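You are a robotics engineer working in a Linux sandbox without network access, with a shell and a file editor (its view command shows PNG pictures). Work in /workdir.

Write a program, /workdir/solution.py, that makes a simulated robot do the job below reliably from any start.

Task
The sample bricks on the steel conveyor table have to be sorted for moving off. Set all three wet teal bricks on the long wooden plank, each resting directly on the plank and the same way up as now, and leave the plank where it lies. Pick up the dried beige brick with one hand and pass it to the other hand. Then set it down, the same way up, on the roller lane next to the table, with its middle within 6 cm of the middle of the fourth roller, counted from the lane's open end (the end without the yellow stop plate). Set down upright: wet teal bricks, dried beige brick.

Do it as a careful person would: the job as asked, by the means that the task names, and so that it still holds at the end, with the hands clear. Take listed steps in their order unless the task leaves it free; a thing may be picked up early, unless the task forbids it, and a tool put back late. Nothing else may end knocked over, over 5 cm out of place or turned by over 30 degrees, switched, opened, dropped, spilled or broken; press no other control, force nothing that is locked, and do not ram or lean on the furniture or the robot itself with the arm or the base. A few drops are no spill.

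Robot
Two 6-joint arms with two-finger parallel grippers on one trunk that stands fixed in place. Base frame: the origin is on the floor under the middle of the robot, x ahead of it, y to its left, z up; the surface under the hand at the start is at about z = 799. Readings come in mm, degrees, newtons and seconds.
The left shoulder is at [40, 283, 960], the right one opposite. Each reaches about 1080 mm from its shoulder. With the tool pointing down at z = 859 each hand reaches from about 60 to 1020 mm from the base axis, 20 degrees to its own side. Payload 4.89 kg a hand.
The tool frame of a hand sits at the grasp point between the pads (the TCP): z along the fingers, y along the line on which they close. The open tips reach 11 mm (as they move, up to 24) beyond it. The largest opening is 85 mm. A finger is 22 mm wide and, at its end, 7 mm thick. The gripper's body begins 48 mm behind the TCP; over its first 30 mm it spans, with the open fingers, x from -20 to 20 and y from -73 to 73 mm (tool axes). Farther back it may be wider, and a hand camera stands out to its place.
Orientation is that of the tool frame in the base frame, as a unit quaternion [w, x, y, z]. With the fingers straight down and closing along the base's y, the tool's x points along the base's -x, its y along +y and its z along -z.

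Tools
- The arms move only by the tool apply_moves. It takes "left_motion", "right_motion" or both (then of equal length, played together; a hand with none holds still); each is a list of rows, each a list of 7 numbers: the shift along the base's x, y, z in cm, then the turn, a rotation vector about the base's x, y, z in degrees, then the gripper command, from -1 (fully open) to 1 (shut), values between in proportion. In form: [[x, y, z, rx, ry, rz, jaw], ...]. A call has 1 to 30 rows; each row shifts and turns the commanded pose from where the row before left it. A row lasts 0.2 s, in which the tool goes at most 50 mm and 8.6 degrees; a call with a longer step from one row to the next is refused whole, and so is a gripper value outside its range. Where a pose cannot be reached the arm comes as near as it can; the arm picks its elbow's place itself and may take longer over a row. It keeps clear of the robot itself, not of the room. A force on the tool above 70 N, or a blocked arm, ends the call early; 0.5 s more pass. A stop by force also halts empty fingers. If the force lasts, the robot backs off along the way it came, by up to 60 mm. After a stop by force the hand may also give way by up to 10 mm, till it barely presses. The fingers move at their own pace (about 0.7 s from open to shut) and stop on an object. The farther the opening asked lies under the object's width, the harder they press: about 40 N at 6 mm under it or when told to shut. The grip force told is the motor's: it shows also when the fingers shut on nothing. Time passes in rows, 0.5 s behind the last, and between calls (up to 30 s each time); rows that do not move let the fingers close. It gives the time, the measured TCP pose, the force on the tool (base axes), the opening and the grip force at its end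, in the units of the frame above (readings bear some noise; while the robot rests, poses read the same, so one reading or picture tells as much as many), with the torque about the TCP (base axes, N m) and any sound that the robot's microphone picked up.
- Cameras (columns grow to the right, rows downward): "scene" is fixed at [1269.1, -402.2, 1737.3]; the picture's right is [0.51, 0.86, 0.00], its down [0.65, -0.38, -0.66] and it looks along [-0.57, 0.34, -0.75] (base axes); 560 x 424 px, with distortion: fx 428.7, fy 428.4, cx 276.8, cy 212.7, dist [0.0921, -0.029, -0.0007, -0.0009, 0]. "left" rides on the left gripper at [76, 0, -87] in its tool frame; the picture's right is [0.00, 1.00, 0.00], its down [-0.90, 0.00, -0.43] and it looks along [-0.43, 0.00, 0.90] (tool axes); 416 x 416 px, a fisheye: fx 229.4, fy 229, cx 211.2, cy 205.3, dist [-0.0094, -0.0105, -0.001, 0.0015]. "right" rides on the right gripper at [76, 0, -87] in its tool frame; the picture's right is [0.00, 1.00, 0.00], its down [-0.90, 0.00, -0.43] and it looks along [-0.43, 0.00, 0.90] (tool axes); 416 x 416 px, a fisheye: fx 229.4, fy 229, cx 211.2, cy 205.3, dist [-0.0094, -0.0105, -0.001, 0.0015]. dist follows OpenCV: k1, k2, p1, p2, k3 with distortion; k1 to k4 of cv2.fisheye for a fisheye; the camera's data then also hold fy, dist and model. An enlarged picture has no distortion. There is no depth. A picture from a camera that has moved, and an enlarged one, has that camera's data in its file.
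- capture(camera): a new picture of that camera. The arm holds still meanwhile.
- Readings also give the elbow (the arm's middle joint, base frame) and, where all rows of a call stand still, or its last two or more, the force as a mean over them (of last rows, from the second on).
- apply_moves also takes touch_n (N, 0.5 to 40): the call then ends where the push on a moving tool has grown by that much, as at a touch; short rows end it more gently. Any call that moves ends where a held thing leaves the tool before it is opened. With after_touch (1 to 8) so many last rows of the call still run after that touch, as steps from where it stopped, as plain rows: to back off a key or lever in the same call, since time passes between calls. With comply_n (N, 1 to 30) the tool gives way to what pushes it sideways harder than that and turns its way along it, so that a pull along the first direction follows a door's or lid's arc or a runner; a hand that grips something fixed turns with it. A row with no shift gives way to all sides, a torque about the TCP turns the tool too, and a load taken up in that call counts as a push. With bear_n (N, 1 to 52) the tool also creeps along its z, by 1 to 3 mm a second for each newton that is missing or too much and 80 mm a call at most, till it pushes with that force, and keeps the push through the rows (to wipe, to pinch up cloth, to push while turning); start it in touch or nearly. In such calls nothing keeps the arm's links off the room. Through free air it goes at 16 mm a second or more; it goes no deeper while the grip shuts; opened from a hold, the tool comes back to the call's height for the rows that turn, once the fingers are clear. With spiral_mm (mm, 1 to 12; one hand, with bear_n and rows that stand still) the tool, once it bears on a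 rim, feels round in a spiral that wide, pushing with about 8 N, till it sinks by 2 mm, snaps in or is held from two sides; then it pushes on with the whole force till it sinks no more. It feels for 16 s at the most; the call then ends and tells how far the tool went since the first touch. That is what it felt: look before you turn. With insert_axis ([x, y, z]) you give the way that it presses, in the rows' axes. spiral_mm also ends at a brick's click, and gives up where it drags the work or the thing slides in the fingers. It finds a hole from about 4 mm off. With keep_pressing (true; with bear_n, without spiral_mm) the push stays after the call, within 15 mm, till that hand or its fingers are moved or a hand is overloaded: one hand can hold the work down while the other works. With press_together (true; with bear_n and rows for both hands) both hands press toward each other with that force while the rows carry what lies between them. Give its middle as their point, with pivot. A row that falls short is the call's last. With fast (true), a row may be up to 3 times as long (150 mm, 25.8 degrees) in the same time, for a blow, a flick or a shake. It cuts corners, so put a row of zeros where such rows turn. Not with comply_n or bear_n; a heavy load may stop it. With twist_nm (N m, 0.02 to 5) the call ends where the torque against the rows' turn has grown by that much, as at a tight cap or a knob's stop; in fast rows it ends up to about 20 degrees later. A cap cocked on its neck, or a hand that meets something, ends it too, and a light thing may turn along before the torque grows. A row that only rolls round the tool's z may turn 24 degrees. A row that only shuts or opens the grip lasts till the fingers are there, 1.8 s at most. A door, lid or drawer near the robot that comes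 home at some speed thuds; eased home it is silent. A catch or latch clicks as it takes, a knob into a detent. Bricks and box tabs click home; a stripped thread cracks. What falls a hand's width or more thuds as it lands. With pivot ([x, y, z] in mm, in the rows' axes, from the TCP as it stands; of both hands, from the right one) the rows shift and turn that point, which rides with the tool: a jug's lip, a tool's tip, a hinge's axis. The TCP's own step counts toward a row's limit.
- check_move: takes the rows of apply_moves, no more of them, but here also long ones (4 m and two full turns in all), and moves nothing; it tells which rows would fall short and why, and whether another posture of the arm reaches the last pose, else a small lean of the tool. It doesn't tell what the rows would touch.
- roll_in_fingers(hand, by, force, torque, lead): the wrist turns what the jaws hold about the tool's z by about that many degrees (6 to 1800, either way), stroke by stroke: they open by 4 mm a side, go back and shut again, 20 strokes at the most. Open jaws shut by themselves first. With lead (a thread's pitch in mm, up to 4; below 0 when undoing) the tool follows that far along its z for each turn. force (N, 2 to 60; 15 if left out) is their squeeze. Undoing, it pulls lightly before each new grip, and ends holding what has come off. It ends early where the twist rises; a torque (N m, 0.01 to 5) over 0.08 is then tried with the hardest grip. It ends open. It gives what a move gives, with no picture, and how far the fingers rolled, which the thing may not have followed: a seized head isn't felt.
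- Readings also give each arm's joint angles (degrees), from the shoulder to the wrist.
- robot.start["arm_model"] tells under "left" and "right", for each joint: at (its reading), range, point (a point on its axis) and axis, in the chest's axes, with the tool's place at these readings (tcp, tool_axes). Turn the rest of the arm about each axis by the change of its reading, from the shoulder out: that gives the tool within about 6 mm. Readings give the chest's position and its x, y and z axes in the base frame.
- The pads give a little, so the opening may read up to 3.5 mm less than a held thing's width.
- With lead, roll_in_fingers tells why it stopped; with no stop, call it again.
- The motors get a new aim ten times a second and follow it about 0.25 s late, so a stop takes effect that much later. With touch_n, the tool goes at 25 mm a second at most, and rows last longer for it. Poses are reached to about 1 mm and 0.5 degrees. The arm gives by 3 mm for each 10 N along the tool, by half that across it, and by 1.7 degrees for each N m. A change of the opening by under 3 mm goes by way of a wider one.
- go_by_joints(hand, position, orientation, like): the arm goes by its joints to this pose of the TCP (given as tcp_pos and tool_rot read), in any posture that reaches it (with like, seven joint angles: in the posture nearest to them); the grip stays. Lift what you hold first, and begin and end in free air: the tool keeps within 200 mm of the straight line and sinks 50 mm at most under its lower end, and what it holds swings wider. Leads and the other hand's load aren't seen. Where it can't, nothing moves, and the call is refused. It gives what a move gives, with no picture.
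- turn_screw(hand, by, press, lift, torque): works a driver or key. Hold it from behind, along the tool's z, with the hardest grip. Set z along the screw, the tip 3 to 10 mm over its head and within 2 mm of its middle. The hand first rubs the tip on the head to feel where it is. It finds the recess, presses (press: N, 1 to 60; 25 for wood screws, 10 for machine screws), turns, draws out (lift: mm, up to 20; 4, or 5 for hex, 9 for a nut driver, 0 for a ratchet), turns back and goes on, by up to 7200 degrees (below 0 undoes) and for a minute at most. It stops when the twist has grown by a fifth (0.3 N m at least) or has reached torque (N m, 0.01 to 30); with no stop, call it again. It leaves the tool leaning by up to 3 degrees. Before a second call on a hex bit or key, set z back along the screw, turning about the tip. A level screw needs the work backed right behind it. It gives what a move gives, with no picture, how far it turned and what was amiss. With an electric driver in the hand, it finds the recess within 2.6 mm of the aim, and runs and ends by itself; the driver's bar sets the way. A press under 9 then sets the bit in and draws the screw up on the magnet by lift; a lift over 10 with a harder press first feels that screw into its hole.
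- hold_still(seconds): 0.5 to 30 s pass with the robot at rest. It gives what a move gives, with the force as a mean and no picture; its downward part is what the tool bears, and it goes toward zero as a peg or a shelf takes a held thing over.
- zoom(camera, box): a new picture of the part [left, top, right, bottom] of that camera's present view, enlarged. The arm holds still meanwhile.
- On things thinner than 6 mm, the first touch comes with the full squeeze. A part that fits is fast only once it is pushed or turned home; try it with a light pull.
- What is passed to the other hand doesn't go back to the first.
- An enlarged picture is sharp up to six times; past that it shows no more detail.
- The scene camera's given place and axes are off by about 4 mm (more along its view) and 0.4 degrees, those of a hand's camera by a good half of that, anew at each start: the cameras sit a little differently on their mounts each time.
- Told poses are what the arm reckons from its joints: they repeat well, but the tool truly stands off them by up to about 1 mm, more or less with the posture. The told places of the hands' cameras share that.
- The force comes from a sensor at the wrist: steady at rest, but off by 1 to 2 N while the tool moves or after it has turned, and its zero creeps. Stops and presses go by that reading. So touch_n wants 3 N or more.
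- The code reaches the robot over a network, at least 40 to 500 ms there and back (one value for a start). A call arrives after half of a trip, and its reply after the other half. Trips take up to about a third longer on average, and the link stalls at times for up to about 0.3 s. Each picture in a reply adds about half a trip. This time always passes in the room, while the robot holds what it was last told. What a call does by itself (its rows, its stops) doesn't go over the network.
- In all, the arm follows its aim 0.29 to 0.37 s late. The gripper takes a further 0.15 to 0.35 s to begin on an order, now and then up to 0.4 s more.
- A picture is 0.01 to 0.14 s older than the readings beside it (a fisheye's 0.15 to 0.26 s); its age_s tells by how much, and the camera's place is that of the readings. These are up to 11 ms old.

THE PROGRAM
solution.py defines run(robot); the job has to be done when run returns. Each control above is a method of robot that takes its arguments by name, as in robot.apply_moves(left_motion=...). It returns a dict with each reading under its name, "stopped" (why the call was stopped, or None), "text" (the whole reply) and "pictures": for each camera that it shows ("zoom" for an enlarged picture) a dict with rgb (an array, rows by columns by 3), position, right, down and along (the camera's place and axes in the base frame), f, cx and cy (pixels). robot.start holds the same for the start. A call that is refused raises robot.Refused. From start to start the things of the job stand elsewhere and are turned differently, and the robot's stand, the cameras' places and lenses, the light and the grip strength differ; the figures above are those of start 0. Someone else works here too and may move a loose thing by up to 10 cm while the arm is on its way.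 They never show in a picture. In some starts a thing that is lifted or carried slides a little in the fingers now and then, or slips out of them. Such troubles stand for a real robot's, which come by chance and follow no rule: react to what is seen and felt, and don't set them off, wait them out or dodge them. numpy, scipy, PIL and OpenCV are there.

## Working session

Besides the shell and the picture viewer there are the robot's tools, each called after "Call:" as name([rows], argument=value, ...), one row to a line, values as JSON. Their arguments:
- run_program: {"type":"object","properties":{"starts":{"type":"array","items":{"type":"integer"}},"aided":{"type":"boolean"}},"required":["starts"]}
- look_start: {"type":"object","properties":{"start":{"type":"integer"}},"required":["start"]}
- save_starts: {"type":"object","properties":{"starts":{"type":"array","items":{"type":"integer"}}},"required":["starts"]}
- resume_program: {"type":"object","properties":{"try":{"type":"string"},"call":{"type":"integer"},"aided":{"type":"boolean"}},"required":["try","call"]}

Start 0 reads:
time_s: 0.0
left_tcp_pos: [516.4, 217.7, 1143.2]
left_tool_rot: [0.0, 0.0, 1.0, 0.0]
left_wrist_force: [0.0, 0.0, 0.0]
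left_moment: [0.0, 0.0, 0.0]
left_grip_width: 85.3
left_grasp_force: 0.1
left_joint angles: [8.3, -1.5, 0.0, 91.5, 90.0, 90.0, 8.3]
left_elbow: [48.1, 414.9, 1384.9]
right_tcp_pos: [561.6, -331.3, 1092.8]
right_tool_rot: [0.0, 0.0, 1.0, -0.001]
right_wrist_force: [0.0, 0.0, 0.0]
right_moment: [0.0, 0.0, 0.0]
right_grip_width: 85.3
right_grasp_force: 0.0
right_joint angles: [-5.2, 0.3, 0.0, 97.0, 97.4, 90.0, -5.2]
right_elbow: [63.1, -413.1, 1385.0]
chest position: [0.1, -0.1, 959.9]
chest axes: [[1.0, -0.0002, 0.0], [0.0002, 1.0, 0.0], [0.0, 0.0, 1.0]]
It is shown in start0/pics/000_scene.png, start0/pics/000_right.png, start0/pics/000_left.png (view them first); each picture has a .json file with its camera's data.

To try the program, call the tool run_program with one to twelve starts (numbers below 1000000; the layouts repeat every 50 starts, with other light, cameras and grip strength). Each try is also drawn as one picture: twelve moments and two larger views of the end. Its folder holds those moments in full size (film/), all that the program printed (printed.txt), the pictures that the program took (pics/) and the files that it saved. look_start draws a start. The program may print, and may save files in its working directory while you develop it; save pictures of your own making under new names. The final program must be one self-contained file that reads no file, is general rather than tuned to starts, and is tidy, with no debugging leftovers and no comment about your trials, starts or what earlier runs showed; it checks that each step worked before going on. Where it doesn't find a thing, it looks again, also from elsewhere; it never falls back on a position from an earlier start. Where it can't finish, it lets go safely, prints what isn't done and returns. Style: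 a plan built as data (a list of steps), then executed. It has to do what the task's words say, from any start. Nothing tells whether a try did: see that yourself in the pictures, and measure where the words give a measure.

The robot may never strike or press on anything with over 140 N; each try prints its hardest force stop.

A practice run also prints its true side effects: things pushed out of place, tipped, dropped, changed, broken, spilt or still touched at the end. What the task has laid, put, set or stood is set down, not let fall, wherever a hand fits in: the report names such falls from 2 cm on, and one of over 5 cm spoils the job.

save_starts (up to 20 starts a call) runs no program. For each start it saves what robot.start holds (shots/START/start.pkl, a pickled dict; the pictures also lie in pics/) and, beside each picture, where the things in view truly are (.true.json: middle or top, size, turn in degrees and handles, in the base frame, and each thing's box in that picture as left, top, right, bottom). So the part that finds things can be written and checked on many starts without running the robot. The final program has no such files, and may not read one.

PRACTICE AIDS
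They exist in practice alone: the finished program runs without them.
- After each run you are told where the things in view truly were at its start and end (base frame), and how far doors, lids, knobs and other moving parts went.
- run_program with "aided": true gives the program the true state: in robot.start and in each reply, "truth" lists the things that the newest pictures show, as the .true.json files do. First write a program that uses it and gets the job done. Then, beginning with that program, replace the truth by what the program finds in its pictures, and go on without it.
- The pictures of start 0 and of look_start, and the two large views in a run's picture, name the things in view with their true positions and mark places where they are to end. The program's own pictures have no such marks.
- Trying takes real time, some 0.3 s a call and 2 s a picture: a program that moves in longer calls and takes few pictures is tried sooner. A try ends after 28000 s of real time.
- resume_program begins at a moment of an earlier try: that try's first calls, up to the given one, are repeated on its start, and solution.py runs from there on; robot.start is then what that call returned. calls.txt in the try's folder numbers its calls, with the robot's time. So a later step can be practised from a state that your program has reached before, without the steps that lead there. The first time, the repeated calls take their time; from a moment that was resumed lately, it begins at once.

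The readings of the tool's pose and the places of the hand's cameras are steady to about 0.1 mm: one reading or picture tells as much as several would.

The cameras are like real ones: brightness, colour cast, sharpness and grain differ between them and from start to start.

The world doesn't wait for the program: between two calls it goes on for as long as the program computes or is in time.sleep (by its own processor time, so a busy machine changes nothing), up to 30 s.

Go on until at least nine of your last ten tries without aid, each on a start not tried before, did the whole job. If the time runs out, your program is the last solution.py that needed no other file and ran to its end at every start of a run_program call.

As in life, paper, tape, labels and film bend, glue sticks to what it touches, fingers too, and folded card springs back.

```bash
cd /workdir; ls -laR . | head -50; cat start0/pics/*.json; nproc; python3 -c "import cv2,scipy,numpy;print(cv2.__version__,scipy.__version__,numpy.__version__)"
```

```text
.:
total 16
drwxr-xr-x  4 agent agent 4096 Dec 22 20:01 .
drwxr-xr-x 22 root  root  4096 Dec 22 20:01 ..
drwxr-xr-x  2 agent agent 4096 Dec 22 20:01 pics
drwxr-xr-x  3 agent agent 4096 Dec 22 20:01 start0

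./pics:
total 8
drwxr-xr-x 2 agent agent 4096 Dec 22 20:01 .
drwxr-xr-x 4 agent agent 4096 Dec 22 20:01 ..

./start0:
total 12
drwxr-xr-x 3 agent agent 4096 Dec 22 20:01 .
drwxr-xr-x 4 agent agent 4096 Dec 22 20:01 ..
drwxr-xr-x 2 agent agent 4096 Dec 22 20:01 pics

./start0/pics:
total 932
drwxr-xr-x 2 agent agent   4096 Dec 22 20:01 .
drwxr-xr-x 3 agent agent   4096 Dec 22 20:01 ..
-rw-r--r-- 1 agent agent    272 Jan  1  1970 000_left.json
-rw-r--r-- 1 agent agent 257961 Jan  1  1970 000_left.png
-rw-r--r-- 1 agent agent    272 Jan  1  1970 000_right.json
-rw-r--r-- 1 agent agent 277311 Jan  1  1970 000_right.png
-rw-r--r-- 1 agent agent    273 Jan  1  1970 000_scene.json
-rw-r--r-- 1 agent agent 397100 Jan  1  1970 000_scene.png
{"position": [440.2, 218.0, 1230.1], "right": [0.0017, 1.0, -0.0001], "down": [0.9027, -0.0015, 0.4304], "along": [0.4304, -0.0008, -0.9027], "f": 229.4, "cx": 211.2, "cy": 205.3, "fy": 229.0, "dist": [-0.0094, -0.0105, -0.001, 0.0015], "model": "fisheye", "age_s": 0.197}{"position": [485.9, -331.6, 1182.0], "right": [0.0002, 1.0, -0.0008], "down": [0.9022, 0.0001, 0.4314], "along": [0.4314, -0.0008, -0.9022], "f": 229.4, "cx": 211.2, "cy": 205.3, "fy": 229.0, "dist": [-0.0094, -0.0105, -0.001, 0.0015], "model": "fisheye", "age_s": 0.202}{"position": [1269.1, -402.2, 1737.3], "right": [0.51, 0.8602, 0.0], "down": [0.6475, -0.3839, -0.6583], "along": [-0.5662, 0.3357, -0.7528], "f": 428.7, "cx": 276.8, "cy": 212.7, "fy": 428.4, "dist": [0.0921, -0.029, -0.0007, -0.0009, 0], "model": "radial", "age_s": 0.09}2
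4.12.0 1.16.1 2.3.5
```

View /workdir/start0/pics/000_scene.png

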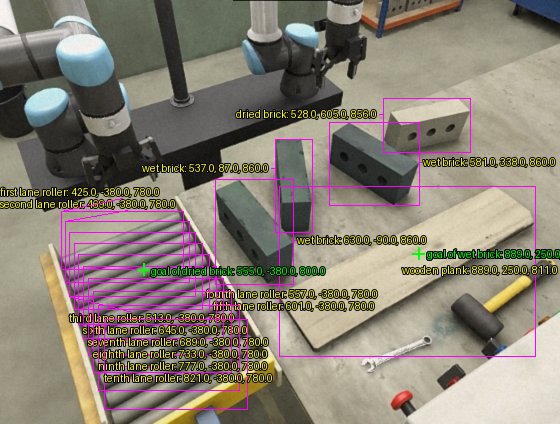

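View /workdir/start0/pics/000_right.png

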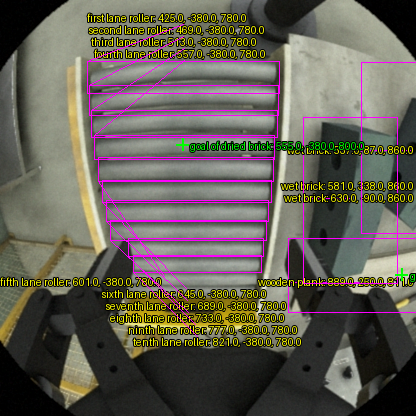

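View /workdir/start0/pics/000_left.png

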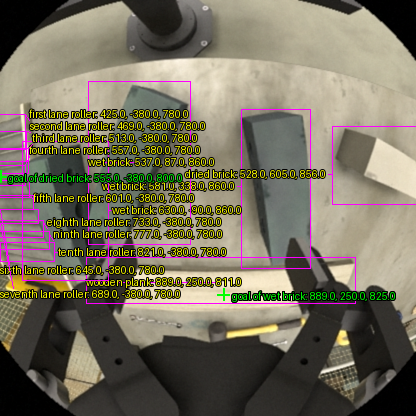

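Call:
save_starts(starts=[0,1,2,3,4,5,6,7,8,9,10,11,12,13,14,15,16,17,18,19])

```text
shots/0: start.pkl, pics/000_scene.true.json, pics/000_right.true.json, pics/000_left.true.json
shots/1: start.pkl, pics/000_scene.true.json, pics/000_right.true.json, pics/000_left.true.json
shots/2: start.pkl, pics/000_scene.true.json, pics/000_right.true.json, pics/000_left.true.json
shots/3: start.pkl, pics/000_scene.true.json, pics/000_right.true.json, pics/000_left.true.json
shots/4: start.pkl, pics/000_scene.true.json, pics/000_right.true.json, pics/000_left.true.json
shots/5: start.pkl, pics/000_scene.true.json, pics/000_right.true.json, pics/000_left.true.json
shots/6: start.pkl, pics/000_scene.true.json, pics/000_right.true.json, pics/000_left.true.json
shots/7: start.pkl, pics/000_scene.true.json, pics/000_right.true.json, pics/000_left.true.json
shots/8: start.pkl, pics/000_scene.true.json, pics/000_right.true.json, pics/000_left.true.json
shots/9: start.pkl, pics/000_scene.true.json, pics/000_right.true.json, pics/000_left.true.json
shots/10: start.pkl, pics/000_scene.true.json, pics/000_right.true.json, pics/000_left.true.json
shots/11: start.pkl, pics/000_scene.true.json, pics/000_right.true.json, pics/000_left.true.json
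shots/12: start.pkl, pics/000_scene.true.json, pics/000_right.true.json, pics/000_left.true.json
shots/13: start.pkl, pics/000_scene.true.json, pics/000_right.true.json, pics/000_left.true.json
shots/14: start.pkl, pics/000_scene.true.json, pics/000_right.true.json, pics/000_left.true.json
shots/15: start.pkl, pics/000_scene.true.json, pics/000_right.true.json, pics/000_left.true.json
shots/16: start.pkl, pics/000_scene.true.json, pics/000_right.true.json, pics/000_left.true.json
shots/17: start.pkl, pics/000_scene.true.json, pics/000_right.true.json, pics/000_left.true.json
shots/18: start.pkl, pics/000_scene.true.json, pics/000_right.true.json, pics/000_left.true.json
shots/19: start.pkl, pics/000_scene.true.json, pics/000_right.true.json, pics/000_left.true.json
```

```bash
cd /workdir; ls shots/0 shots/0/pics; cat shots/0/pics/000_scene.true.json; echo; python3 -c "
import pickle,pprint
d=pickle.load(open('shots/0/start.pkl','rb'))
for k,v in d.items():
    if k=='pictures':
        for c,p in v.items(): print(c,{a:(b if a!='rgb' else b.shape) for a,b in p.items()})
    else: print(k,':',v)
"
```

```text
shots/0:
pics
start.pkl

shots/0/pics:
000_left.json
000_left.png
000_left.true.json
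000_right.json
000_right.png
000_right.true.json
000_scene.json
000_scene.png
000_scene.true.json
{"time_s": 0.0, "things": [{"name": "wet brick", "centre": [581.0, 338.0, 860.0], "size": [254.0, 76.0, 120.0], "yaw": -167.0, "tilt": 0, "foot_top_z": [800.0, 920.0], "box": [329, 122, 419, 205]}, {"name": "wooden plank", "centre": [889.0, 250.0, 811.0], "size": [160.0, 740.0, 22.0], "yaw": 0.0, "tilt": 0, "foot_top_z": [800.0, 822.0], "box": [279, 186, 535, 356]}, {"name": "wet brick", "centre": [630.0, -90.0, 860.0], "size": [254.0, 76.0, 120.0], "yaw": -177.0, "tilt": 0, "foot_top_z": [800.0, 920.0], "box": [215, 179, 293, 284]}, {"name": "wet brick", "centre": [537.0, 87.0, 860.0], "size": [254.0, 76.0, 120.0], "yaw": -27.0, "tilt": 0, "foot_top_z": [800.0, 920.0], "box": [275, 139, 312, 232]}, {"name": "dried brick", "centre": [528.0, 605.0, 856.0], "size": [239.0, 71.0, 113.0], "yaw": 77.0, "tilt": 0, "foot_top_z": [800.0, 913.0], "box": [383, 98, 470, 152]}, {"name": "roller lane", "top": [520.0, -380.0, 800.0], "size": [300.0, 200.0], "yaw": -90.0}, {"name": "fourth lane roller", "centre": [557.0, -380.0, 780.0], "moves": "turns", "axis": [0.0, 1.0, 0.0], "pivot": [557.0, -380.0, 780.0], "now": 0.0, "shut_open": [0.0, 360.0], "box": [74, 243, 202, 309]}, {"name": "fifth lane roller", "centre": [601.0, -380.0, 780.0], "moves": "turns", "axis": [0.0, 1.0, 0.0], "pivot": [601.0, -380.0, 780.0], "now": 0.0, "shut_open": [0.0, 360.0], "box": [78, 254, 209, 324]}, {"name": "third lane roller", "centre": [513.0, -380.0, 780.0], "moves": "turns", "axis": [0.0, 1.0, 0.0], "pivot": [513.0, -380.0, 780.0], "now": 0.0, "shut_open": [0.0, 360.0], "box": [69, 232, 195, 296]}, {"name": "sixth lane roller", "centre": [645.0, -380.0, 780.0], "moves": "turns", "axis": [0.0, 1.0, 0.0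], "pivot": [645.0, -380.0, 780.0], "now": 0.0, "shut_open": [0.0, 360.0], "box": [83, 266, 216, 338]}, {"name": "second lane roller", "centre": [469.0, -380.0, 780.0], "moves": "turns", "axis": [0.0, 1.0, 0.0], "pivot": [469.0, -380.0, 780.0], "now": 0.0, "shut_open": [0.0, 360.0], "box": [65, 221, 189, 282]}, {"name": "seventh lane roller", "centre": [689.0, -380.0, 780.0], "moves": "turns", "axis": [0.0, 1.0, 0.0], "pivot": [689.0, -380.0, 780.0], "now": 0.0, "shut_open": [0.0, 360.0], "box": [88, 278, 223, 355]}, {"name": "first lane roller", "centre": [425.0, -380.0, 780.0], "moves": "turns", "axis": [0.0, 1.0, 0.0], "pivot": [425.0, -380.0, 780.0], "now": 0.0, "shut_open": [0.0, 360.0], "box": [61, 211, 183, 269]}, {"name": "eighth lane roller", "centre": [733.0, -380.0, 780.0], "moves": "turns", "axis": [0.0, 1.0, 0.0], "pivot": [733.0, -380.0, 780.0], "now": 0.0, "shut_open": [0.0, 360.0], "box": [93, 291, 231, 372]}, {"name": "ninth lane roller", "centre": [777.0, -380.0, 780.0], "moves": "turns", "axis": [0.0, 1.0, 0.0], "pivot": [777.0, -380.0, 780.0], "now": 0.0, "shut_open": [0.0, 360.0], "box": [98, 305, 239, 390]}, {"name": "tenth lane roller", "centre": [821.0, -380.0, 780.0], "moves": "turns", "axis": [0.0, 1.0, 0.0], "pivot": [821.0, -380.0, 780.0], "now": 0.0, "shut_open": [0.0, 360.0], "box": [104, 319, 247, 409]}]}
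stopped : None
text : time_s: 0.0
left_tcp_pos: [516.4, 217.7, 1143.2]
left_tool_rot: [0.0, 0.0, 1.0, 0.0]
left_wrist_force: [0.0, 0.0, 0.0]
left_moment: [0.0, 0.0, 0.0]
left_grip_width: 85.3
left_grasp_force: 0.1
left_joint angles: [8.3, -1.5, 0.0, 91.5, 90.0, 90.0, 8.3]
left_elbow: [48.1, 414.9, 1384.9]
right_tcp_pos: [561.6, -331.3, 1092.8]
right_tool_rot: [0.0, 0.0, 1.0, -0.001]
right_wrist_force: [0.0, 0.0, 0.0]
right_moment: [0.0, 0.0, 0.0]
right_grip_width: 85.3
right_grasp_force: 0.0
right_joint angles: [-5.2, 0.3, 0.0, 97.0, 97.4, 90.0, -5.2]
right_elbow: [63.1, -413.1, 1385.0]
chest position: [0.1, -0.1, 959.9]
chest axes: [[1.0, -0.0002, 0.0], [0.0002, 1.0, 0.0], [0.0, 0.0, 1.0]]
time_s : 0.0
left_tcp_pos : [516.4, 217.7, 1143.2]
left_tool_rot : [0.0, 0.0, 1.0, 0.0]
left_wrist_force : [0.0, 0.0, 0.0]
left_moment : [0.0, 0.0, 0.0]
left_grip_width : 85.3
left_grasp_force : 0.1
left_joint angles : [8.3, -1.5, 0.0, 91.5, 90.0, 90.0, 8.3]
left_elbow : [48.1, 414.9, 1384.9]
right_tcp_pos : [561.6, -331.3, 1092.8]
right_tool_rot : [0.0, 0.0, 1.0, -0.001]
right_wrist_force : [0.0, 0.0, 0.0]
right_moment : [0.0, 0.0, 0.0]
right_grip_width : 85.3
right_grasp_force : 0.0
right_joint angles : [-5.2, 0.3, 0.0, 97.0, 97.4, 90.0, -5.2]
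right_elbow : [63.1, -413.1, 1385.0]
chest position : [0.1, -0.1, 959.9]
chest axes : [[1.0, -0.0002, 0.0], [0.0002, 1.0, 0.0], [0.0, 0.0, 1.0]]
scene {'position': array([1269.1, -402.2, 1737.3]), 'right': array([0.51  , 0.8602, 0.    ]), 'down': array([ 0.6475, -0.3839, -0.6583]), 'along': array([-0.5662,  0.3357, -0.7528]), 'f': 428.7, 'cx': 276.8, 'cy': 212.7, 'fy': 428.4, 'dist': array([ 0.0921, -0.029 , -0.0007, -0.0009,  0.    ]), 'model': 'radial', 'age_s': 0.09, 'rgb': (424, 560, 3)}
right {'position': array([ 485.9, -331.6, 1182. ]), 'right': array([ 2.e-04,  1.e+00, -8.e-04]), 'down': array([9.022e-01, 1.000e-04, 4.314e-01]), 'along': array([ 4.314e-01, -8.000e-04, -9.022e-01]), 'f': 229.4, 'cx': 211.2, 'cy': 205.3, 'fy': 229.0, 'dist': array([-0.0094, -0.0105, -0.001 ,  0.0015]), 'model': 'fisheye', 'age_s': 0.202, 'rgb': (416, 416, 3)}
left {'position': array([ 440.2,  218. , 1230.1]), 'right': array([ 1.7e-03,  1.0e+00, -1.0e-04]), 'down': array([ 0.9027, -0.0015,  0.4304]), 'along': array([ 4.304e-01, -8.000e-04, -9.027e-01]), 'f': 229.4, 'cx': 211.2, 'cy': 205.3, 'fy': 229.0, 'dist': array([-0.0094, -0.0105, -0.001 ,  0.0015]), 'model': 'fisheye', 'age_s': 0.197, 'rgb': (416, 416, 3)}
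arm_model : {'left': {'at': [8.31, -1.51, 0.0, 91.47, 89.95, 89.98, 8.29], 'range': [[-170.0, 170.0], [-95.0, 112.0], [0.0, 0.0], [2.0, 164.0], [-66.0, 273.0], [-170.0, 170.0], [-175.0, 175.0]], 'point': [[60.0, 420.0, 0.0], [40.1, 283.4, 0.0], [40.1, 283.4, 0.0], [47.9, 414.7, 424.9], [435.8, 358.0, 425.1], [417.5, 232.4, 425.1], [516.4, 217.9, 325.1]], 'axis': [[0.0, 0.0, -1.0], [0.1445, 0.9895, 0.0], [0.0, 0.0, 0.0], [0.1445, 0.9895, 0.0], [-0.1445, -0.9895, 0.0], [0.9895, -0.1445, -0.0002], [0.0002, 0.0002, 1.0]], 'slides': [False, False, False, False, False, False, False], 'tcp': [516.4, 217.9, 183.0], 'tool_axes': [[-1.0, 0.0003, 0.0002], [0.0003, 1.0, -0.0002], [-0.0002, -0.0002, -1.0]]}, 'right': {'at': [-5.19, 0.32, 0.0, 97.04, 97.41, 90.05, -5.25], 'range': [[-170.0, 170.0], [-95.0, 112.0], [0.0, 0.0], [2.0, 164.0], [-66.0, 273.0], [-170.0, 170.0], [-175.0, 175.0]], 'point': [[60.0, -420.0, 0.0], [72.5, -282.6, 0.0], [72.5, -282.6, 0.0], [63.0, -413.2, 425.0], [450.2, -448.4, 374.8], [461.7, -321.9, 374.8], [561.4, -331.1, 274.9]], 'axis': [[0.0, 0.0, 1.0], [0.0905, 0.9959, 0.0], [0.0, 0.0, 0.0], [0.0905, 0.9959, 0.0], [-0.0905, -0.9959, 0.0], [-0.9959, 0.0905, -0.0008], [0.0008, -0.0009, -1.0]], 'slides': [False, False, False, False, False, False, False], 'tcp': [561.5, -331.2, 132.8], 'tool_axes': [[-1.0, -0.001, -0.0008], [-0.001, 1.0, -0.0009], [0.0008, -0.0009, -1.0]]}}
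```

Call:
save_starts(starts=[20,21,22,23,24,25,26,27,28,29])

```text
shots/20: start.pkl, pics/000_scene.true.json, pics/000_right.true.json, pics/000_left.true.json
shots/21: start.pkl, pics/000_scene.true.json, pics/000_right.true.json, pics/000_left.true.json
shots/22: start.pkl, pics/000_scene.true.json, pics/000_right.true.json, pics/000_left.true.json
shots/23: start.pkl, pics/000_scene.true.json, pics/000_right.true.json, pics/000_left.true.json
shots/24: start.pkl, pics/000_scene.true.json, pics/000_right.true.json, pics/000_left.true.json
shots/25: start.pkl, pics/000_scene.true.json, pics/000_right.true.json, pics/000_left.true.json
shots/26: start.pkl, pics/000_scene.true.json, pics/000_right.true.json, pics/000_left.true.json
shots/27: start.pkl, pics/000_scene.true.json, pics/000_right.true.json, pics/000_left.true.json
shots/28: start.pkl, pics/000_scene.true.json, pics/000_right.true.json, pics/000_left.true.json
shots/29: start.pkl, pics/000_scene.true.json, pics/000_right.true.json, pics/000_left.true.json
```

```bash
cd /workdir; mkdir -p dev; cat > dev/summ.py <<'E'
import json,pickle,glob,numpy as np,sys
for s in sorted(int(p.split('/')[1]) for p in glob.glob('shots/*')):
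    d=pickle.load(open(f'shots/{s}/start.pkl','rb'))
    th={}
    for c in ['scene','left','right']:
        for t in json.load(open(f'shots/{s}/pics/000_{c}.true.json'))['things']:
            th.setdefault((t['name'],tuple(t.get('centre',t.get('top')))),(t,c))
    print('---',s,'cam',d['pictures']['scene']['position'],d['pictures']['scene']['along'],d['pictures']['scene']['f'],'L',d['left_tcp_pos'],'R',d['right_tcp_pos'],'chest',d['chest position'])
    for (n,c),(t,cam) in sorted(th.items()):
        if 'lane roller' in n and n.split()[0] not in('first','fourth'): continue
        print('  ',n,c,t.get('size'),t.get('yaw'),t.get('axis',''),'' if cam=='scene' else cam)
    print('   nroll',sum('lane roller' in n for n,c in th))
E
python3 dev/summ.py | head -220
python3 - <<'E'
import pickle,numpy as np
from PIL import Image
for k in range(3):
    ims=[pickle.load(open(f'/workdir/shots/{s}/start.pkl','rb'))['pictures']['scene']['rgb'] for s in range(9*k,9*k+9) if s<20 or 1]
    print([i.shape for i in ims])
E
```

```text
--- 0 cam [1269.1 -402.2 1737.3] [-0.5662  0.3357 -0.7528] 428.7 L [516.4, 217.7, 1143.2] R [561.6, -331.3, 1092.8] chest [0.1, -0.1, 959.9]
   dried brick (528.0, 605.0, 856.0) [239.0, 71.0, 113.0] 77.0  
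   first lane roller (425.0, -380.0, 780.0) None None [0.0, 1.0, 0.0] 
   fourth lane roller (557.0, -380.0, 780.0) None None [0.0, 1.0, 0.0] 
   roller lane (520.0, -380.0, 800.0) [300.0, 200.0] -90.0  
   wet brick (537.0, 87.0, 860.0) [254.0, 76.0, 120.0] -27.0  
   wet brick (581.0, 338.0, 860.0) [254.0, 76.0, 120.0] -167.0  
   wet brick (630.0, -90.0, 860.0) [254.0, 76.0, 120.0] -177.0  
   wooden plank (889.0, 250.0, 811.0) [160.0, 740.0, 22.0] 0.0  
   nroll 10
--- 1 cam [1264.9 -102.7 1820.7] [-0.5466  0.148  -0.8242] 444.0 L [529.3, 183.8, 1111.6] R [501.9, -250.3, 1148.2] chest [-0.2, 0.1, 960.1]
   dried brick (598.0, 611.0, 856.0) [239.0, 71.0, 113.0] 117.0  
   first lane roller (475.0, -330.0, 780.0) None None [0.0, 1.0, 0.0] 
   fourth lane roller (607.0, -330.0, 780.0) None None [0.0, 1.0, 0.0] 
   roller lane (570.0, -330.0, 800.0) [300.0, 200.0] -90.0  
   wet brick (535.0, -10.0, 860.0) [254.0, 76.0, 120.0] 0.0  
   wet brick (535.0, 350.0, 860.0) [254.0, 76.0, 120.0] 0.0  
   wet brick (549.0, 188.0, 860.0) [254.0, 76.0, 120.0] -20.0  
   wooden plank (795.0, 300.0, 811.0) [160.0, 740.0, 22.0] 0.0  
   nroll 7
--- 2 cam [1248.6 -636.5 2054. ] [-0.4346  0.4313 -0.7906] 555.6 L [523.5, 201.3, 1071.7] R [513.8, -224.3, 1107.6] chest [0.0, 0.0, 959.9]
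   dried brick (624.0, 696.0, 856.0) [239.0, 71.0, 113.0] -104.0  
   first lane roller (475.0, -330.0, 780.0) None None [0.0, 1.0, 0.0] 
   fourth lane roller (607.0, -330.0, 780.0) None None [0.0, 1.0, 0.0] 
   roller lane (570.0, -330.0, 800.0) [300.0, 200.0] -90.0  
   wet brick (587.0, 424.0, 860.0) [254.0, 76.0, 120.0] 0.0  
   wet brick (589.0, 255.0, 860.0) [254.0, 76.0, 120.0] -16.0  
   wet brick (672.0, -43.0, 860.0) [254.0, 76.0, 120.0] 19.0  
   wooden plank (830.0, 425.0, 811.0) [160.0, 740.0, 22.0] 0.0  
   nroll 8
--- 3 cam [1196.7 -468.2 1773.4] [-0.4793  0.3978 -0.7823] 431.9 L [519.9, 210.0, 1080.2] R [527.6, -189.1, 1103.5] chest [-0.1, -0.0, 960.0]
   dried brick (648.0, 738.0, 856.0) [239.0, 71.0, 113.0] 113.0  
   first lane roller (525.0, -330.0, 780.0) None None [0.0, 1.0, 0.0] 
   fourth lane roller (657.0, -330.0, 780.0) None None [0.0, 1.0, 0.0] 
   roller lane (620.0, -330.0, 800.0) [300.0, 200.0] -90.0  
   wet brick (631.0, 475.0, 860.0) [254.0, 76.0, 120.0] 29.0  
   wet brick (683.0, 216.0, 860.0) [254.0, 76.0, 120.0] 79.0  
   wet brick (696.0, -64.0, 860.0) [254.0, 76.0, 120.0] -10.0  
   wooden plank (903.0, 379.0, 811.0) [160.0, 740.0, 22.0] 180.0  
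   nroll 7
--- 4 cam [1511.   227.2 1754.9] [-0.7288 -0.0468 -0.6832] 396.2 L [580.8, 248.2, 1055.2] R [537.0, -161.0, 1143.1] chest [0.0, 0.1, 960.0]
   dried brick (550.0, 763.0, 856.0) [239.0, 71.0, 113.0] 161.0  
   first lane roller (475.0, -380.0, 780.0) None None [0.0, 1.0, 0.0] 
   fourth lane roller (607.0, -380.0, 780.0) None None [0.0, 1.0, 0.0] 
   roller lane (570.0, -380.0, 800.0) [300.0, 200.0] -90.0  
   wet brick (553.0, -41.0, 860.0) [254.0, 76.0, 120.0] 110.0  
   wet brick (570.0, 308.0, 860.0) [254.0, 76.0, 120.0] 0.0  
   wet brick (574.0, 579.0, 860.0) [254.0, 76.0, 120.0] -180.0  
   wooden plank (830.0, 438.0, 811.0) [160.0, 740.0, 22.0] 0.0  
   nroll 5
--- 5 cam [1296.4 -144.9 1901.3] [-0.4795  0.1645 -0.862 ] 416.3 L [663.1, 326.8, 1094.3] R [586.1, -222.6, 1111.4] chest [0.0, -0.1, 960.0]
   dried brick (678.0, 717.0, 856.0) [239.0, 71.0, 113.0] 124.0  
   first lane roller (525.0, -330.0, 780.0) None None [0.0, 1.0, 0.0] 
   fourth lane roller (657.0, -330.0, 780.0) None None [0.0, 1.0, 0.0] 
   roller lane (620.0, -330.0, 800.0) [300.0, 200.0] -90.0  
   wet brick (611.0, 358.0, 860.0) [254.0, 76.0, 120.0] -23.0  
   wet brick (634.0, 122.0, 860.0) [254.0, 76.0, 120.0] 168.0  
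   wet brick (730.0, -70.0, 860.0) [254.0, 76.0, 120.0] -6.0  
   wooden plank (955.0, 300.0, 811.0) [160.0, 740.0, 22.0] 0.0  
   nroll 8
--- 6 cam [1270.  -336.5 1833.9] [-0.5436  0.3084 -0.7807] 384.4 L [601.7, 349.9, 1071.2] R [532.2, -176.7, 1061.8] chest [-0.0, 0.1, 960.1]
   dried brick (637.0, 899.0, 856.0) [239.0, 71.0, 113.0] 101.0  
   first lane roller (475.0, -330.0, 780.0) None None [0.0, 1.0, 0.0] 
   fourth lane roller (607.0, -330.0, 780.0) None None [0.0, 1.0, 0.0] 
   roller lane (570.0, -330.0, 800.0) [300.0, 200.0] -90.0  
   wet brick (565.0, 268.0, 860.0) [254.0, 76.0, 120.0] 176.0  
   wet brick (572.0, 107.0, 860.0) [254.0, 76.0, 120.0] -160.0  
   wet brick (577.0, 571.0, 860.0) [254.0, 76.0, 120.0] -24.0  
   wooden plank (820.0, 493.0, 811.0) [160.0, 740.0, 22.0] 180.0  
   nroll 9
--- 7 cam [1112.  -429.7 1852.9] [-0.4092  0.3346 -0.8489] 427.1 L [528.3, 186.3, 1114.0] R [504.9, -243.0, 1146.2] chest [0.1, -0.1, 960.2]
   dried brick (658.0, 643.0, 856.0) [239.0, 71.0, 113.0] 155.0  
   first lane roller (525.0, -380.0, 780.0) None None [0.0, 1.0, 0.0] 
   fourth lane roller (657.0, -380.0, 780.0) None None [0.0, 1.0, 0.0] 
   roller lane (620.0, -380.0, 800.0) [300.0, 200.0] -90.0  
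   wet brick (614.0, 381.0, 860.0) [254.0, 76.0, 120.0] -146.0  
   wet brick (621.0, -67.0, 860.0) [254.0, 76.0, 120.0] 14.0  
   wet brick (655.0, 131.0, 860.0) [254.0, 76.0, 120.0] 160.0  
   wooden plank (880.0, 353.0, 811.0) [160.0, 740.0, 22.0] 0.0  
   nroll 5
--- 8 cam [1290.4 -291.4 1837.9] [-0.5428  0.2656 -0.7967] 387.2 L [538.4, 155.6, 1141.7] R [513.7, -224.6, 1080.3] chest [0.1, 0.0, 960.1]
   dried brick (691.0, 755.0, 856.0) [239.0, 71.0, 113.0] 90.0  
   first lane roller (475.0, -380.0, 780.0) None None [0.0, 1.0, 0.0] 
   fourth lane roller (607.0, -380.0, 780.0) None None [0.0, 1.0, 0.0] 
   roller lane (570.0, -380.0, 800.0) [300.0, 200.0] -90.0  
   wet brick (547.0, 475.0, 860.0) [254.0, 76.0, 120.0] 132.0  
   wet brick (570.0, 287.0, 860.0) [254.0, 76.0, 120.0] 0.0  
   wet brick (576.0, 74.0, 860.0) [254.0, 76.0, 120.0] 55.0  
   wooden plank (817.0, 242.0, 811.0) [160.0, 740.0, 22.0] 1.0  
   nroll 8
--- 9 cam [1536.6   35.3 1687.8] [-0.6955  0.0731 -0.7148] 416.6 L [622.6, 221.5, 1082.3] R [653.6, -339.4, 1077.3] chest [0.0, -0.1, 960.1]
   dried brick (763.0, 596.0, 856.0) [239.0, 71.0, 113.0] 159.0  
   first lane roller (525.0, -330.0, 780.0) None None [0.0, 1.0, 0.0] 
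   fourth lane roller (657.0, -330.0, 780.0) None None [0.0, 1.0, 0.0] 
   roller lane (620.0, -330.0, 800.0) [300.0, 200.0] -90.0  
   wet brick (693.0, 92.0, 860.0) [254.0, 76.0, 120.0] 177.0  
   wet brick (721.0, 218.0, 860.0) [254.0, 76.0, 120.0] -178.0  
   wet brick (728.0, -10.0, 860.0) [254.0, 76.0, 120.0] 0.0  
   wooden plank (988.0, 300.0, 811.0) [160.0, 740.0, 22.0] 0.0  
   nroll 10
--- 10 cam [1338.5 -138.1 1749.5] [-0.6204  0.185  -0.7622] 446.9 L [536.1, 164.7, 1097.5] R [632.0, -292.3, 1112.9] chest [0.1, -0.1, 960.0]
   dried brick (545.0, 727.0, 856.0) [239.0, 71.0, 113.0] -168.0  
   first lane roller (425.0, -330.0, 780.0) None None [0.0, 1.0, 0.0] 
   fourth lane roller (557.0, -330.0, 780.0) None None [0.0, 1.0, 0.0] 
   roller lane (520.0, -330.0, 800.0) [300.0, 200.0] -90.0  
   wet brick (523.0, 5.0, 860.0) [254.0, 76.0, 120.0] -175.0  
   wet brick (535.0, 445.0, 860.0) [254.0, 76.0, 120.0] 142.0  
   wet brick (539.0, 183.0, 860.0) [254.0, 76.0, 120.0] -14.0  
   wooden plank (785.0, 314.0, 811.0) [160.0, 740.0, 22.0] -179.0  
   nroll 10
--- 11 cam [1469.8 -190.1 1714.8] [-0.642   0.2401 -0.7282] 413.2 L [592.6, 224.7, 1050.3] R [539.2, -151.7, 1080.0] chest [-0.0, -0.1, 959.9]
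   dried brick (580.0, 721.0, 856.0) [239.0, 71.0, 113.0] -5.0  
   first lane roller (475.0, -330.0, 780.0) None None [0.0, 1.0, 0.0] 
   fourth lane roller (607.0, -330.0, 780.0) None None [0.0, 1.0, 0.0] 
   roller lane (570.0, -330.0, 800.0) [300.0, 200.0] -90.0  
   wet brick (615.0, -1.0, 860.0) [254.0, 76.0, 120.0] 134.0  
   wet brick (641.0, 384.0, 860.0) [254.0, 76.0, 120.0] 165.0  
   wet brick (663.0, 170.0, 860.0) [254.0, 76.0, 120.0] 0.0  
   wooden plank (937.0, 374.0, 811.0) [160.0, 740.0, 22.0] 1.0  
   nroll 8
--- 12 cam [1348.8 -188.5 1754.7] [-0.6131  0.2355 -0.7541] 409.0 L [562.1, 249.0, 1088.2] R [565.7, -231.3, 1044.2] chest [0.0, 0.1, 960.1]
   dried brick (614.0, 579.0, 856.0) [239.0, 71.0, 113.0] -180.0  
   first lane roller (475.0, -330.0, 780.0) None None [0.0, 1.0, 0.0] 
   fourth lane roller (607.0, -330.0, 780.0) None None [0.0, 1.0, 0.0] 
   roller lane (570.0, -330.0, 800.0) [300.0, 200.0] -90.0  
   wet brick (548.0, 416.0, 860.0) [254.0, 76.0, 120.0] -156.0  
   wet brick (588.0, 240.0, 860.0) [254.0, 76.0, 120.0] 1.0  
   wet brick (613.0, 13.0, 860.0) [254.0, 76.0, 120.0] -61.0  
   wooden plank (830.0, 397.0, 811.0) [160.0, 740.0, 22.0] 0.0  
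   nroll 10
--- 13 cam [1111.7 -599.2 1644.8] [-0.4528  0.4963 -0.7407] 433.7 L [533.0, 172.9, 1144.7] R [628.3, -356.8, 1075.6] chest [-0.1, -0.0, 960.1]
   dried brick (596.0, 528.0, 856.0) [239.0, 71.0, 113.0] -33.0  
   first lane roller (525.0, -330.0, 780.0) None None [0.0, 1.0, 0.0] 
   fourth lane roller (657.0, -330.0, 780.0) None None [0.0, 1.0, 0.0] 
   roller lane (620.0, -330.0, 800.0) [300.0, 200.0] -90.0  
   wet brick (604.0, 24.0, 860.0) [254.0, 76.0, 120.0] -5.0  
   wet brick (620.0, 131.0, 860.0) [254.0, 76.0, 120.0] 0.0  
   wet brick (641.0, 312.0, 860.0) [254.0, 76.0, 120.0] 31.0  
   wooden plank (880.0, 261.0, 811.0) [160.0, 740.0, 22.0] 0.0  
   nroll 10
--- 14 cam [1223.3 -451.1 1727.5] [-0.5765  0.3846 -0.7209] 424.6 L [599.3, 337.2, 1121.5] R [534.5, -169.2, 1082.3] chest [-0.2, 0.1, 959.9]
   dried brick (525.0, 835.0, 856.0) [239.0, 71.0, 113.0] 162.0  
   first lane roller (425.0, -330.0, 780.0) None None [0.0, 1.0, 0.0] 
   fourth lane roller (557.0, -330.0, 780.0) None None [0.0, 1.0, 0.0] 
   roller lane (520.0, -330.0, 800.0) [300.0, 200.0] -90.0  
   wet brick (551.0, 561.0, 860.0) [254.0, 76.0, 120.0] -142.0  
   wet brick (559.0, 364.0, 860.0) [254.0, 76.0, 120.0] 177.0  
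   wet brick (578.0, 143.0, 860.0) [254.0, 76.0, 120.0] 91.0  
   wooden plank (795.0, 380.0, 811.0) [160.0, 740.0, 22.0] -178.0  
   nroll 10
--- 15 cam [1376.   194.8 1777.3] [-0.6457 -0.062  -0.7611] 417.8 L [516.4, 217.7, 1140.2] R [665.0, -393.8, 1099.6] chest [0.1, -0.0, 960.1]
   dried brick (715.0, 561.0, 856.0) [239.0, 71.0, 113.0] 95.0  
   first lane roller (525.0, -330.0, 780.0) None None [0.0, 1.0, 0.0] 
   fourth lane roller (657.0, -330.0, 780.0) None None [0.0, 1.0, 0.0] 
   roller lane (620.0, -330.0, 800.0) [300.0, 200.0] -90.0  
   wet brick (593.0, 281.0, 860.0) [254.0, 76.0, 120.0] 5.0  
   wet brick (621.0, 109.0, 860.0) [254.0, 76.0, 120.0] 158.0  
   wet brick (642.0, -59.0, 860.0) [254.0, 76.0, 120.0] -174.0  
   wooden plank (880.0, 268.0, 811.0) [160.0, 740.0, 22.0] 0.0  
   nroll 10
--- 16 cam [1267.3  113.2 1870.8] [-0.5621 -0.0015 -0.8271] 416.6 L [583.3, 241.8, 1102.7] R [677.0, -364.3, 1050.1] chest [-0.0, -0.2, 960.0]
   dried brick (533.0, 560.0, 856.0) [239.0, 71.0, 113.0] 13.0  
   fourth lane roller (557.0, -380.0, 780.0) None None [0.0, 1.0, 0.0] 
   roller lane (520.0, -380.0, 800.0) [300.0, 200.0] -90.0  
   wet brick (502.0, 78.0, 860.0) [254.0, 76.0, 120.0] -26.0  
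   wet brick (553.0, -98.0, 860.0) [254.0, 76.0, 120.0] 12.0  
   wet brick (570.0, 359.0, 860.0) [254.0, 76.0, 120.0] 0.0  
   wooden plank (836.0, 336.0, 811.0) [160.0, 740.0, 22.0] 3.0  
   nroll 10
--- 17 cam [1245.3 -316.8 1711.2] [-0.5704  0.2995 -0.7648] 498.4 L [566.1, 186.8, 1110.1] R [605.5, -316.5, 1066.9] chest [-0.1, 0.0, 960.2]
   dried brick (566.0, 599.0, 856.0) [239.0, 71.0, 113.0] -76.0  
   first lane roller (425.0, -330.0, 780.0) None None [0.0, 1.0, 0.0] 
   fourth lane roller (557.0, -330.0, 780.0) None None [0.0, 1.0, 0.0] 
   roller lane (520.0, -330.0, 800.0) [300.0, 200.0] -90.0  
   wet brick (508.0, 33.0, 860.0) [254.0, 76.0, 120.0] -5.0  
   wet brick (515.0, 287.0, 860.0) [254.0, 76.0, 120.0] 167.0  
   wet brick (520.0, -93.0, 860.0) [254.0, 76.0, 120.0] 0.0  
   wooden plank (780.0, 217.0, 811.0) [160.0, 740.0, 22.0] 0.0  
   nroll 10
--- 18 cam [1240.7 -292.1 1881.3] [-0.517   0.2752 -0.8106] 378.1 L [590.4, 262.6, 1111.1] R [538.1, -155.4, 1126.6] chest [0.1, 0.1, 959.9]
   dried brick (639.0, 883.0, 856.0) [239.0, 71.0, 113.0] -80.0  
   first lane roller (475.0, -330.0, 780.0) None None [0.0, 1.0, 0.0] 
   fourth lane roller (607.0, -330.0, 780.0) None None [0.0, 1.0, 0.0] 
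   roller lane (570.0, -330.0, 800.0) [300.0, 200.0] -90.0  
   wet brick (548.0, 373.0, 860.0) [254.0, 76.0, 120.0] 16.0  
   wet brick (563.0, 588.0, 860.0) [254.0, 76.0, 120.0] 179.0  
   wet brick (594.0, 200.0, 860.0) [254.0, 76.0, 120.0] -9.0  
   wooden plank (830.0, 480.0, 811.0) [160.0, 740.0, 22.0] 0.0  
   nroll 7
--- 19 cam [1306.3 -339.  1692.5] [-0.6043  0.3238 -0.728 ] 419.8 L [588.0, 215.9, 1095.2] R [595.4, -306.4, 1088.7] chest [-0.1, 0.1, 959.9]
   dried brick (588.0, 632.0, 856.0) [239.0, 71.0, 113.0] 178.0  
   first lane roller (475.0, -330.0, 780.0) None None [0.0, 1.0, 0.0] 
   fourth lane roller (607.0, -330.0, 780.0) None None [0.0, 1.0, 0.0] 
   roller lane (570.0, -330.0, 800.0) [300.0, 200.0] -90.0  
   wet brick (553.0, 464.0, 860.0) [254.0, 76.0, 120.0] 156.0  
   wet brick (570.0, 37.0, 860.0) [254.0, 76.0, 120.0] 0.0  
   wet brick (601.0, 214.0, 860.0) [254.0, 76.0, 120.0] -129.0  
   wooden plank (830.0, 347.0, 811.0) [160.0, 740.0, 22.0] 0.0  
   nroll 10
--- 20 cam [1121.7 -542.3 2187.4] [-0.3581  0.3523 -0.8647] 555.6 L [697.9, 327.1, 1053.8] R [599.6, -258.0, 1145.8] chest [-0.1, -0.2, 960.0]
   dried brick (547.0, 710.0, 856.0) [239.0, 71.0, 113.0] -153.0  
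   first lane roller (475.0, -330.0, 780.0) None None [0.0, 1.0, 0.0] 
   fourth lane roller (607.0, -330.0, 780.0) None None [0.0, 1.0, 0.0] 
   roller lane (570.0, -330.0, 800.0) [300.0, 200.0] -90.0  
   rubber mallet (1020.0, 470.0, 829.0) [319.0, 101.0, 58.0] -86.0  
   spanner (1000.0, 140.0, 804.0) [174.0, 30.0, 9.0] -98.0  
   wet brick (547.0, 305.0, 860.0) [254.0, 76.0, 120.0] 164.0  
   wet brick (571.0, 460.0, 860.0) [254.0, 76.0, 120.0] 14.0  
   wet brick (585.0, -9.0, 860.0) [254.0, 76.0, 120.0] -72.0  
   wooden plank (823.0, 307.0, 811.0) [160.0, 740.0, 22.0] 178.0  
   nroll 8
--- 21 cam [1281.3 -187.2 1834.8] [-0.5451  0.1977 -0.8147] 407.9 L [688.7, 314.2, 1047.9] R [638.5, -271.5, 1103.5] chest [-0.1, 0.2, 960.1]
   dried brick (605.0, 600.0, 856.0) [239.0, 71.0, 113.0] -161.0  
   first lane roller (475.0, -380.0, 780.0) None None [0.0, 1.0, 0.0] 
   fourth lane roller (607.0, -380.0, 780.0) None None [0.0, 1.0, 0.0] 
   roller lane (570.0, -380.0, 800.0) [300.0, 200.0] -90.0  
   rubber mallet (1020.0, 478.0, 829.0) [319.0, 101.0, 58.0] -86.0  
   wet brick (551.0, 12.0, 860.0) [254.0, 76.0, 120.0] -133.0  
   wet brick (570.0, 228.0, 860.0) [254.0, 76.0, 120.0] 0.0  
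   wet brick (602.0, 373.0, 860.0) [254.0, 76.0, 120.0] -169.0  
[(424, 560, 3), (424, 560, 3), (424, 560, 3), (424, 560, 3), (424, 560, 3), (424, 560, 3), (424, 560, 3), (424, 560, 3), (424, 560, 3)]
[(424, 560, 3), (424, 560, 3), (424, 560, 3), (424, 560, 3), (424, 560, 3), (424, 560, 3), (424, 560, 3), (424, 560, 3), (424, 560, 3)]
[(424, 560, 3), (424, 560, 3), (424, 560, 3), (424, 560, 3), (424, 560, 3), (424, 560, 3), (424, 560, 3), (424, 560, 3), (424, 560, 3)]
```

```bash
cd /workdir; python3 dev/summ.py | tail -n +215; python3 - <<'E'
import pickle,numpy as np
from PIL import Image
for k in range(5):
    ims=[pickle.load(open(f'/workdir/shots/{s}/start.pkl','rb'))['pictures']['scene']['rgb'] for s in range(6*k,6*k+6)]
    Image.fromarray(np.vstack([np.hstack(ims[:3]),np.hstack(ims[3:])])).save(f'/workdir/dev/m{k}.png')
E
```

```text
   fourth lane roller (607.0, -380.0, 780.0) None None [0.0, 1.0, 0.0] 
   roller lane (570.0, -380.0, 800.0) [300.0, 200.0] -90.0  
   rubber mallet (1020.0, 478.0, 829.0) [319.0, 101.0, 58.0] -86.0  
   wet brick (551.0, 12.0, 860.0) [254.0, 76.0, 120.0] -133.0  
   wet brick (570.0, 228.0, 860.0) [254.0, 76.0, 120.0] 0.0  
   wet brick (602.0, 373.0, 860.0) [254.0, 76.0, 120.0] -169.0  
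   wooden plank (830.0, 358.0, 811.0) [160.0, 740.0, 22.0] 0.0  
   nroll 9
--- 22 cam [ 974.  1076.  1735.9] [-0.3877 -0.6017 -0.6983] 397.5 L [524.0, 199.0, 1050.5] R [565.8, -193.4, 1134.4] chest [-0.0, 0.0, 959.9]
   dried brick (601.0, 823.0, 856.0) [239.0, 71.0, 113.0] -57.0  
   first lane roller (475.0, -330.0, 780.0) None None [0.0, 1.0, 0.0] 
   fourth lane roller (607.0, -330.0, 780.0) None None [0.0, 1.0, 0.0] 
   roller lane (570.0, -330.0, 800.0) [300.0, 200.0] -90.0  
   wet brick (570.0, 295.0, 860.0) [254.0, 76.0, 120.0] 0.0  
   wet brick (580.0, 8.0, 860.0) [254.0, 76.0, 120.0] -130.0  
   wet brick (611.0, 516.0, 860.0) [254.0, 76.0, 120.0] 92.0  
   wooden plank (800.0, 387.0, 811.0) [160.0, 740.0, 22.0] 178.0  
   nroll 8
--- 23 cam [ 861.4 -581.3 1765.8] [-0.212   0.5403 -0.8143] 355.9 L [522.9, 200.8, 1098.3] R [590.4, -248.9, 1152.1] chest [-0.1, -0.0, 960.0]
   dried brick (729.0, 786.0, 856.0) [239.0, 71.0, 113.0] 74.0  
   first lane roller (525.0, -280.0, 780.0) None None [0.0, 1.0, 0.0] 
   fourth lane roller (657.0, -280.0, 780.0) None None [0.0, 1.0, 0.0] 
   roller lane (620.0, -280.0, 800.0) [300.0, 200.0] -90.0  
   wet brick (700.0, 281.0, 860.0) [254.0, 76.0, 120.0] -176.0  
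   wet brick (736.0, 55.0, 860.0) [254.0, 76.0, 120.0] 166.0  
   wet brick (738.0, 524.0, 860.0) [254.0, 76.0, 120.0] 175.0  
   wooden plank (965.0, 350.0, 811.0) [160.0, 740.0, 22.0] 0.0  
   nroll 8
--- 24 cam [ 943.  -780.  2040.8] [-0.2684  0.5149 -0.8142] 499.3 L [660.9, 284.8, 1056.5] R [509.8, -233.1, 1144.8] chest [0.0, -0.1, 960.0]
   dried brick (570.0, 637.0, 856.0) [239.0, 71.0, 113.0] -3.0  
   first lane roller (475.0, -330.0, 780.0) None None [0.0, 1.0, 0.0] 
   fourth lane roller (607.0, -330.0, 780.0) None None [0.0, 1.0, 0.0] 
   roller lane (570.0, -330.0, 800.0) [300.0, 200.0] -90.0  
   rubber mallet (1020.0, 346.0, 829.0) [319.0, 101.0, 58.0] -86.0  
   wet brick (554.0, 323.0, 860.0) [254.0, 76.0, 120.0] -32.0  
   wet brick (584.0, 81.0, 860.0) [254.0, 76.0, 120.0] -173.0  
   wet brick (596.0, -60.0, 860.0) [254.0, 76.0, 120.0] 16.0  
   wooden plank (830.0, 226.0, 811.0) [160.0, 740.0, 22.0] 0.0  
   nroll 7
--- 25 cam [1199.5  387.9 1763. ] [-0.6072 -0.2487 -0.7547] 448.1 L [534.1, 170.9, 1108.0] R [551.4, -390.8, 1134.8] chest [0.0, -0.1, 960.0]
   dried brick (491.0, 494.0, 856.0) [239.0, 71.0, 113.0] -119.0  
   first lane roller (425.0, -380.0, 780.0) None None [0.0, 1.0, 0.0] 
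   fourth lane roller (557.0, -380.0, 780.0) None None [0.0, 1.0, 0.0] 
   roller lane (520.0, -380.0, 800.0) [300.0, 200.0] -90.0  
   wet brick (498.0, 69.0, 860.0) [254.0, 76.0, 120.0] 22.0  
   wet brick (509.0, -72.0, 860.0) [254.0, 76.0, 120.0] -3.0  
   wet brick (642.0, 369.0, 860.0) [254.0, 76.0, 120.0] -87.0  
   wooden plank (780.0, 181.0, 811.0) [160.0, 740.0, 22.0] 0.0  
   nroll 10
--- 26 cam [1061.5 -508.4 1816.2] [-0.3984  0.388  -0.8311] 430.0 L [531.4, 178.1, 1096.7] R [568.2, -263.7, 1088.1] chest [0.1, -0.1, 960.1]
   dried brick (682.0, 673.0, 856.0) [239.0, 71.0, 113.0] 177.0  
   first lane roller (475.0, -380.0, 780.0) None None [0.0, 1.0, 0.0] 
   fourth lane roller (607.0, -380.0, 780.0) None None [0.0, 1.0, 0.0] 
   roller lane (570.0, -380.0, 800.0) [300.0, 200.0] -90.0  
   wet brick (605.0, 154.0, 860.0) [254.0, 76.0, 120.0] 23.0  
   wet brick (627.0, 492.0, 860.0) [254.0, 76.0, 120.0] 130.0  
   wet brick (646.0, -37.0, 860.0) [254.0, 76.0, 120.0] 157.0  
   wooden plank (920.0, 250.0, 811.0) [160.0, 740.0, 22.0] 0.0  
   nroll 10
--- 27 cam [1479.3  -60.3 1571.5] [-0.7758  0.0798 -0.6259] 417.2 L [549.4, 112.7, 1062.4] R [604.8, -368.6, 1069.1] chest [0.1, 0.2, 960.0]
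   dried brick (614.0, 450.0, 856.0) [239.0, 71.0, 113.0] -122.0  
   first lane roller (475.0, -380.0, 780.0) None None [0.0, 1.0, 0.0] 
   fourth lane roller (607.0, -380.0, 780.0) None None [0.0, 1.0, 0.0] 
   roller lane (570.0, -380.0, 800.0) [300.0, 200.0] -90.0  
   wet brick (570.0, 254.0, 860.0) [254.0, 76.0, 120.0] 0.0  
   wet brick (594.0, -133.0, 860.0) [254.0, 76.0, 120.0] -168.0  
   wet brick (606.0, 47.0, 860.0) [254.0, 76.0, 120.0] 31.0  
   wooden plank (830.0, 204.0, 811.0) [160.0, 740.0, 22.0] 0.0  
   nroll 10
--- 28 cam [ 994.2 -651.8 1643.4] [-0.3738  0.5346 -0.7579] 427.9 L [541.8, 144.4, 1058.7] R [593.7, -330.3, 1056.8] chest [0.1, 0.0, 960.1]
   dried brick (507.0, 448.0, 856.0) [239.0, 71.0, 113.0] -121.0  
   first lane roller (425.0, -380.0, 780.0) None None [0.0, 1.0, 0.0] 
   fourth lane roller (557.0, -380.0, 780.0) None None [0.0, 1.0, 0.0] 
   roller lane (520.0, -380.0, 800.0) [300.0, 200.0] -90.0  
   wet brick (505.0, 218.0, 860.0) [254.0, 76.0, 120.0] 174.0  
   wet brick (531.0, -82.0, 860.0) [254.0, 76.0, 120.0] -8.0  
   wet brick (549.0, 98.0, 860.0) [254.0, 76.0, 120.0] -3.0  
   wooden plank (780.0, 170.0, 811.0) [160.0, 740.0, 22.0] 0.0  
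   nroll 10
--- 29 cam [1626.2  348.1 2075.1] [-0.6815 -0.1022 -0.7247] 510.0 L [529.8, 182.0, 1141.6] R [549.7, -235.0, 1138.8] chest [-0.0, 0.0, 959.9]
   dried brick (586.0, 721.0, 856.0) [239.0, 71.0, 113.0] -68.0  
   first lane roller (425.0, -380.0, 780.0) None None [0.0, 1.0, 0.0] 
   fourth lane roller (557.0, -380.0, 780.0) None None [0.0, 1.0, 0.0] 
   roller lane (520.0, -380.0, 800.0) [300.0, 200.0] -90.0  
   wet brick (504.0, 474.0, 860.0) [254.0, 76.0, 120.0] 26.0  
   wet brick (517.0, 174.0, 860.0) [254.0, 76.0, 120.0] -17.0  
   wet brick (579.0, -44.0, 860.0) [254.0, 76.0, 120.0] -75.0  
   wooden plank (794.0, 342.0, 811.0) [160.0, 740.0, 22.0] 177.0  
   nroll 9
```

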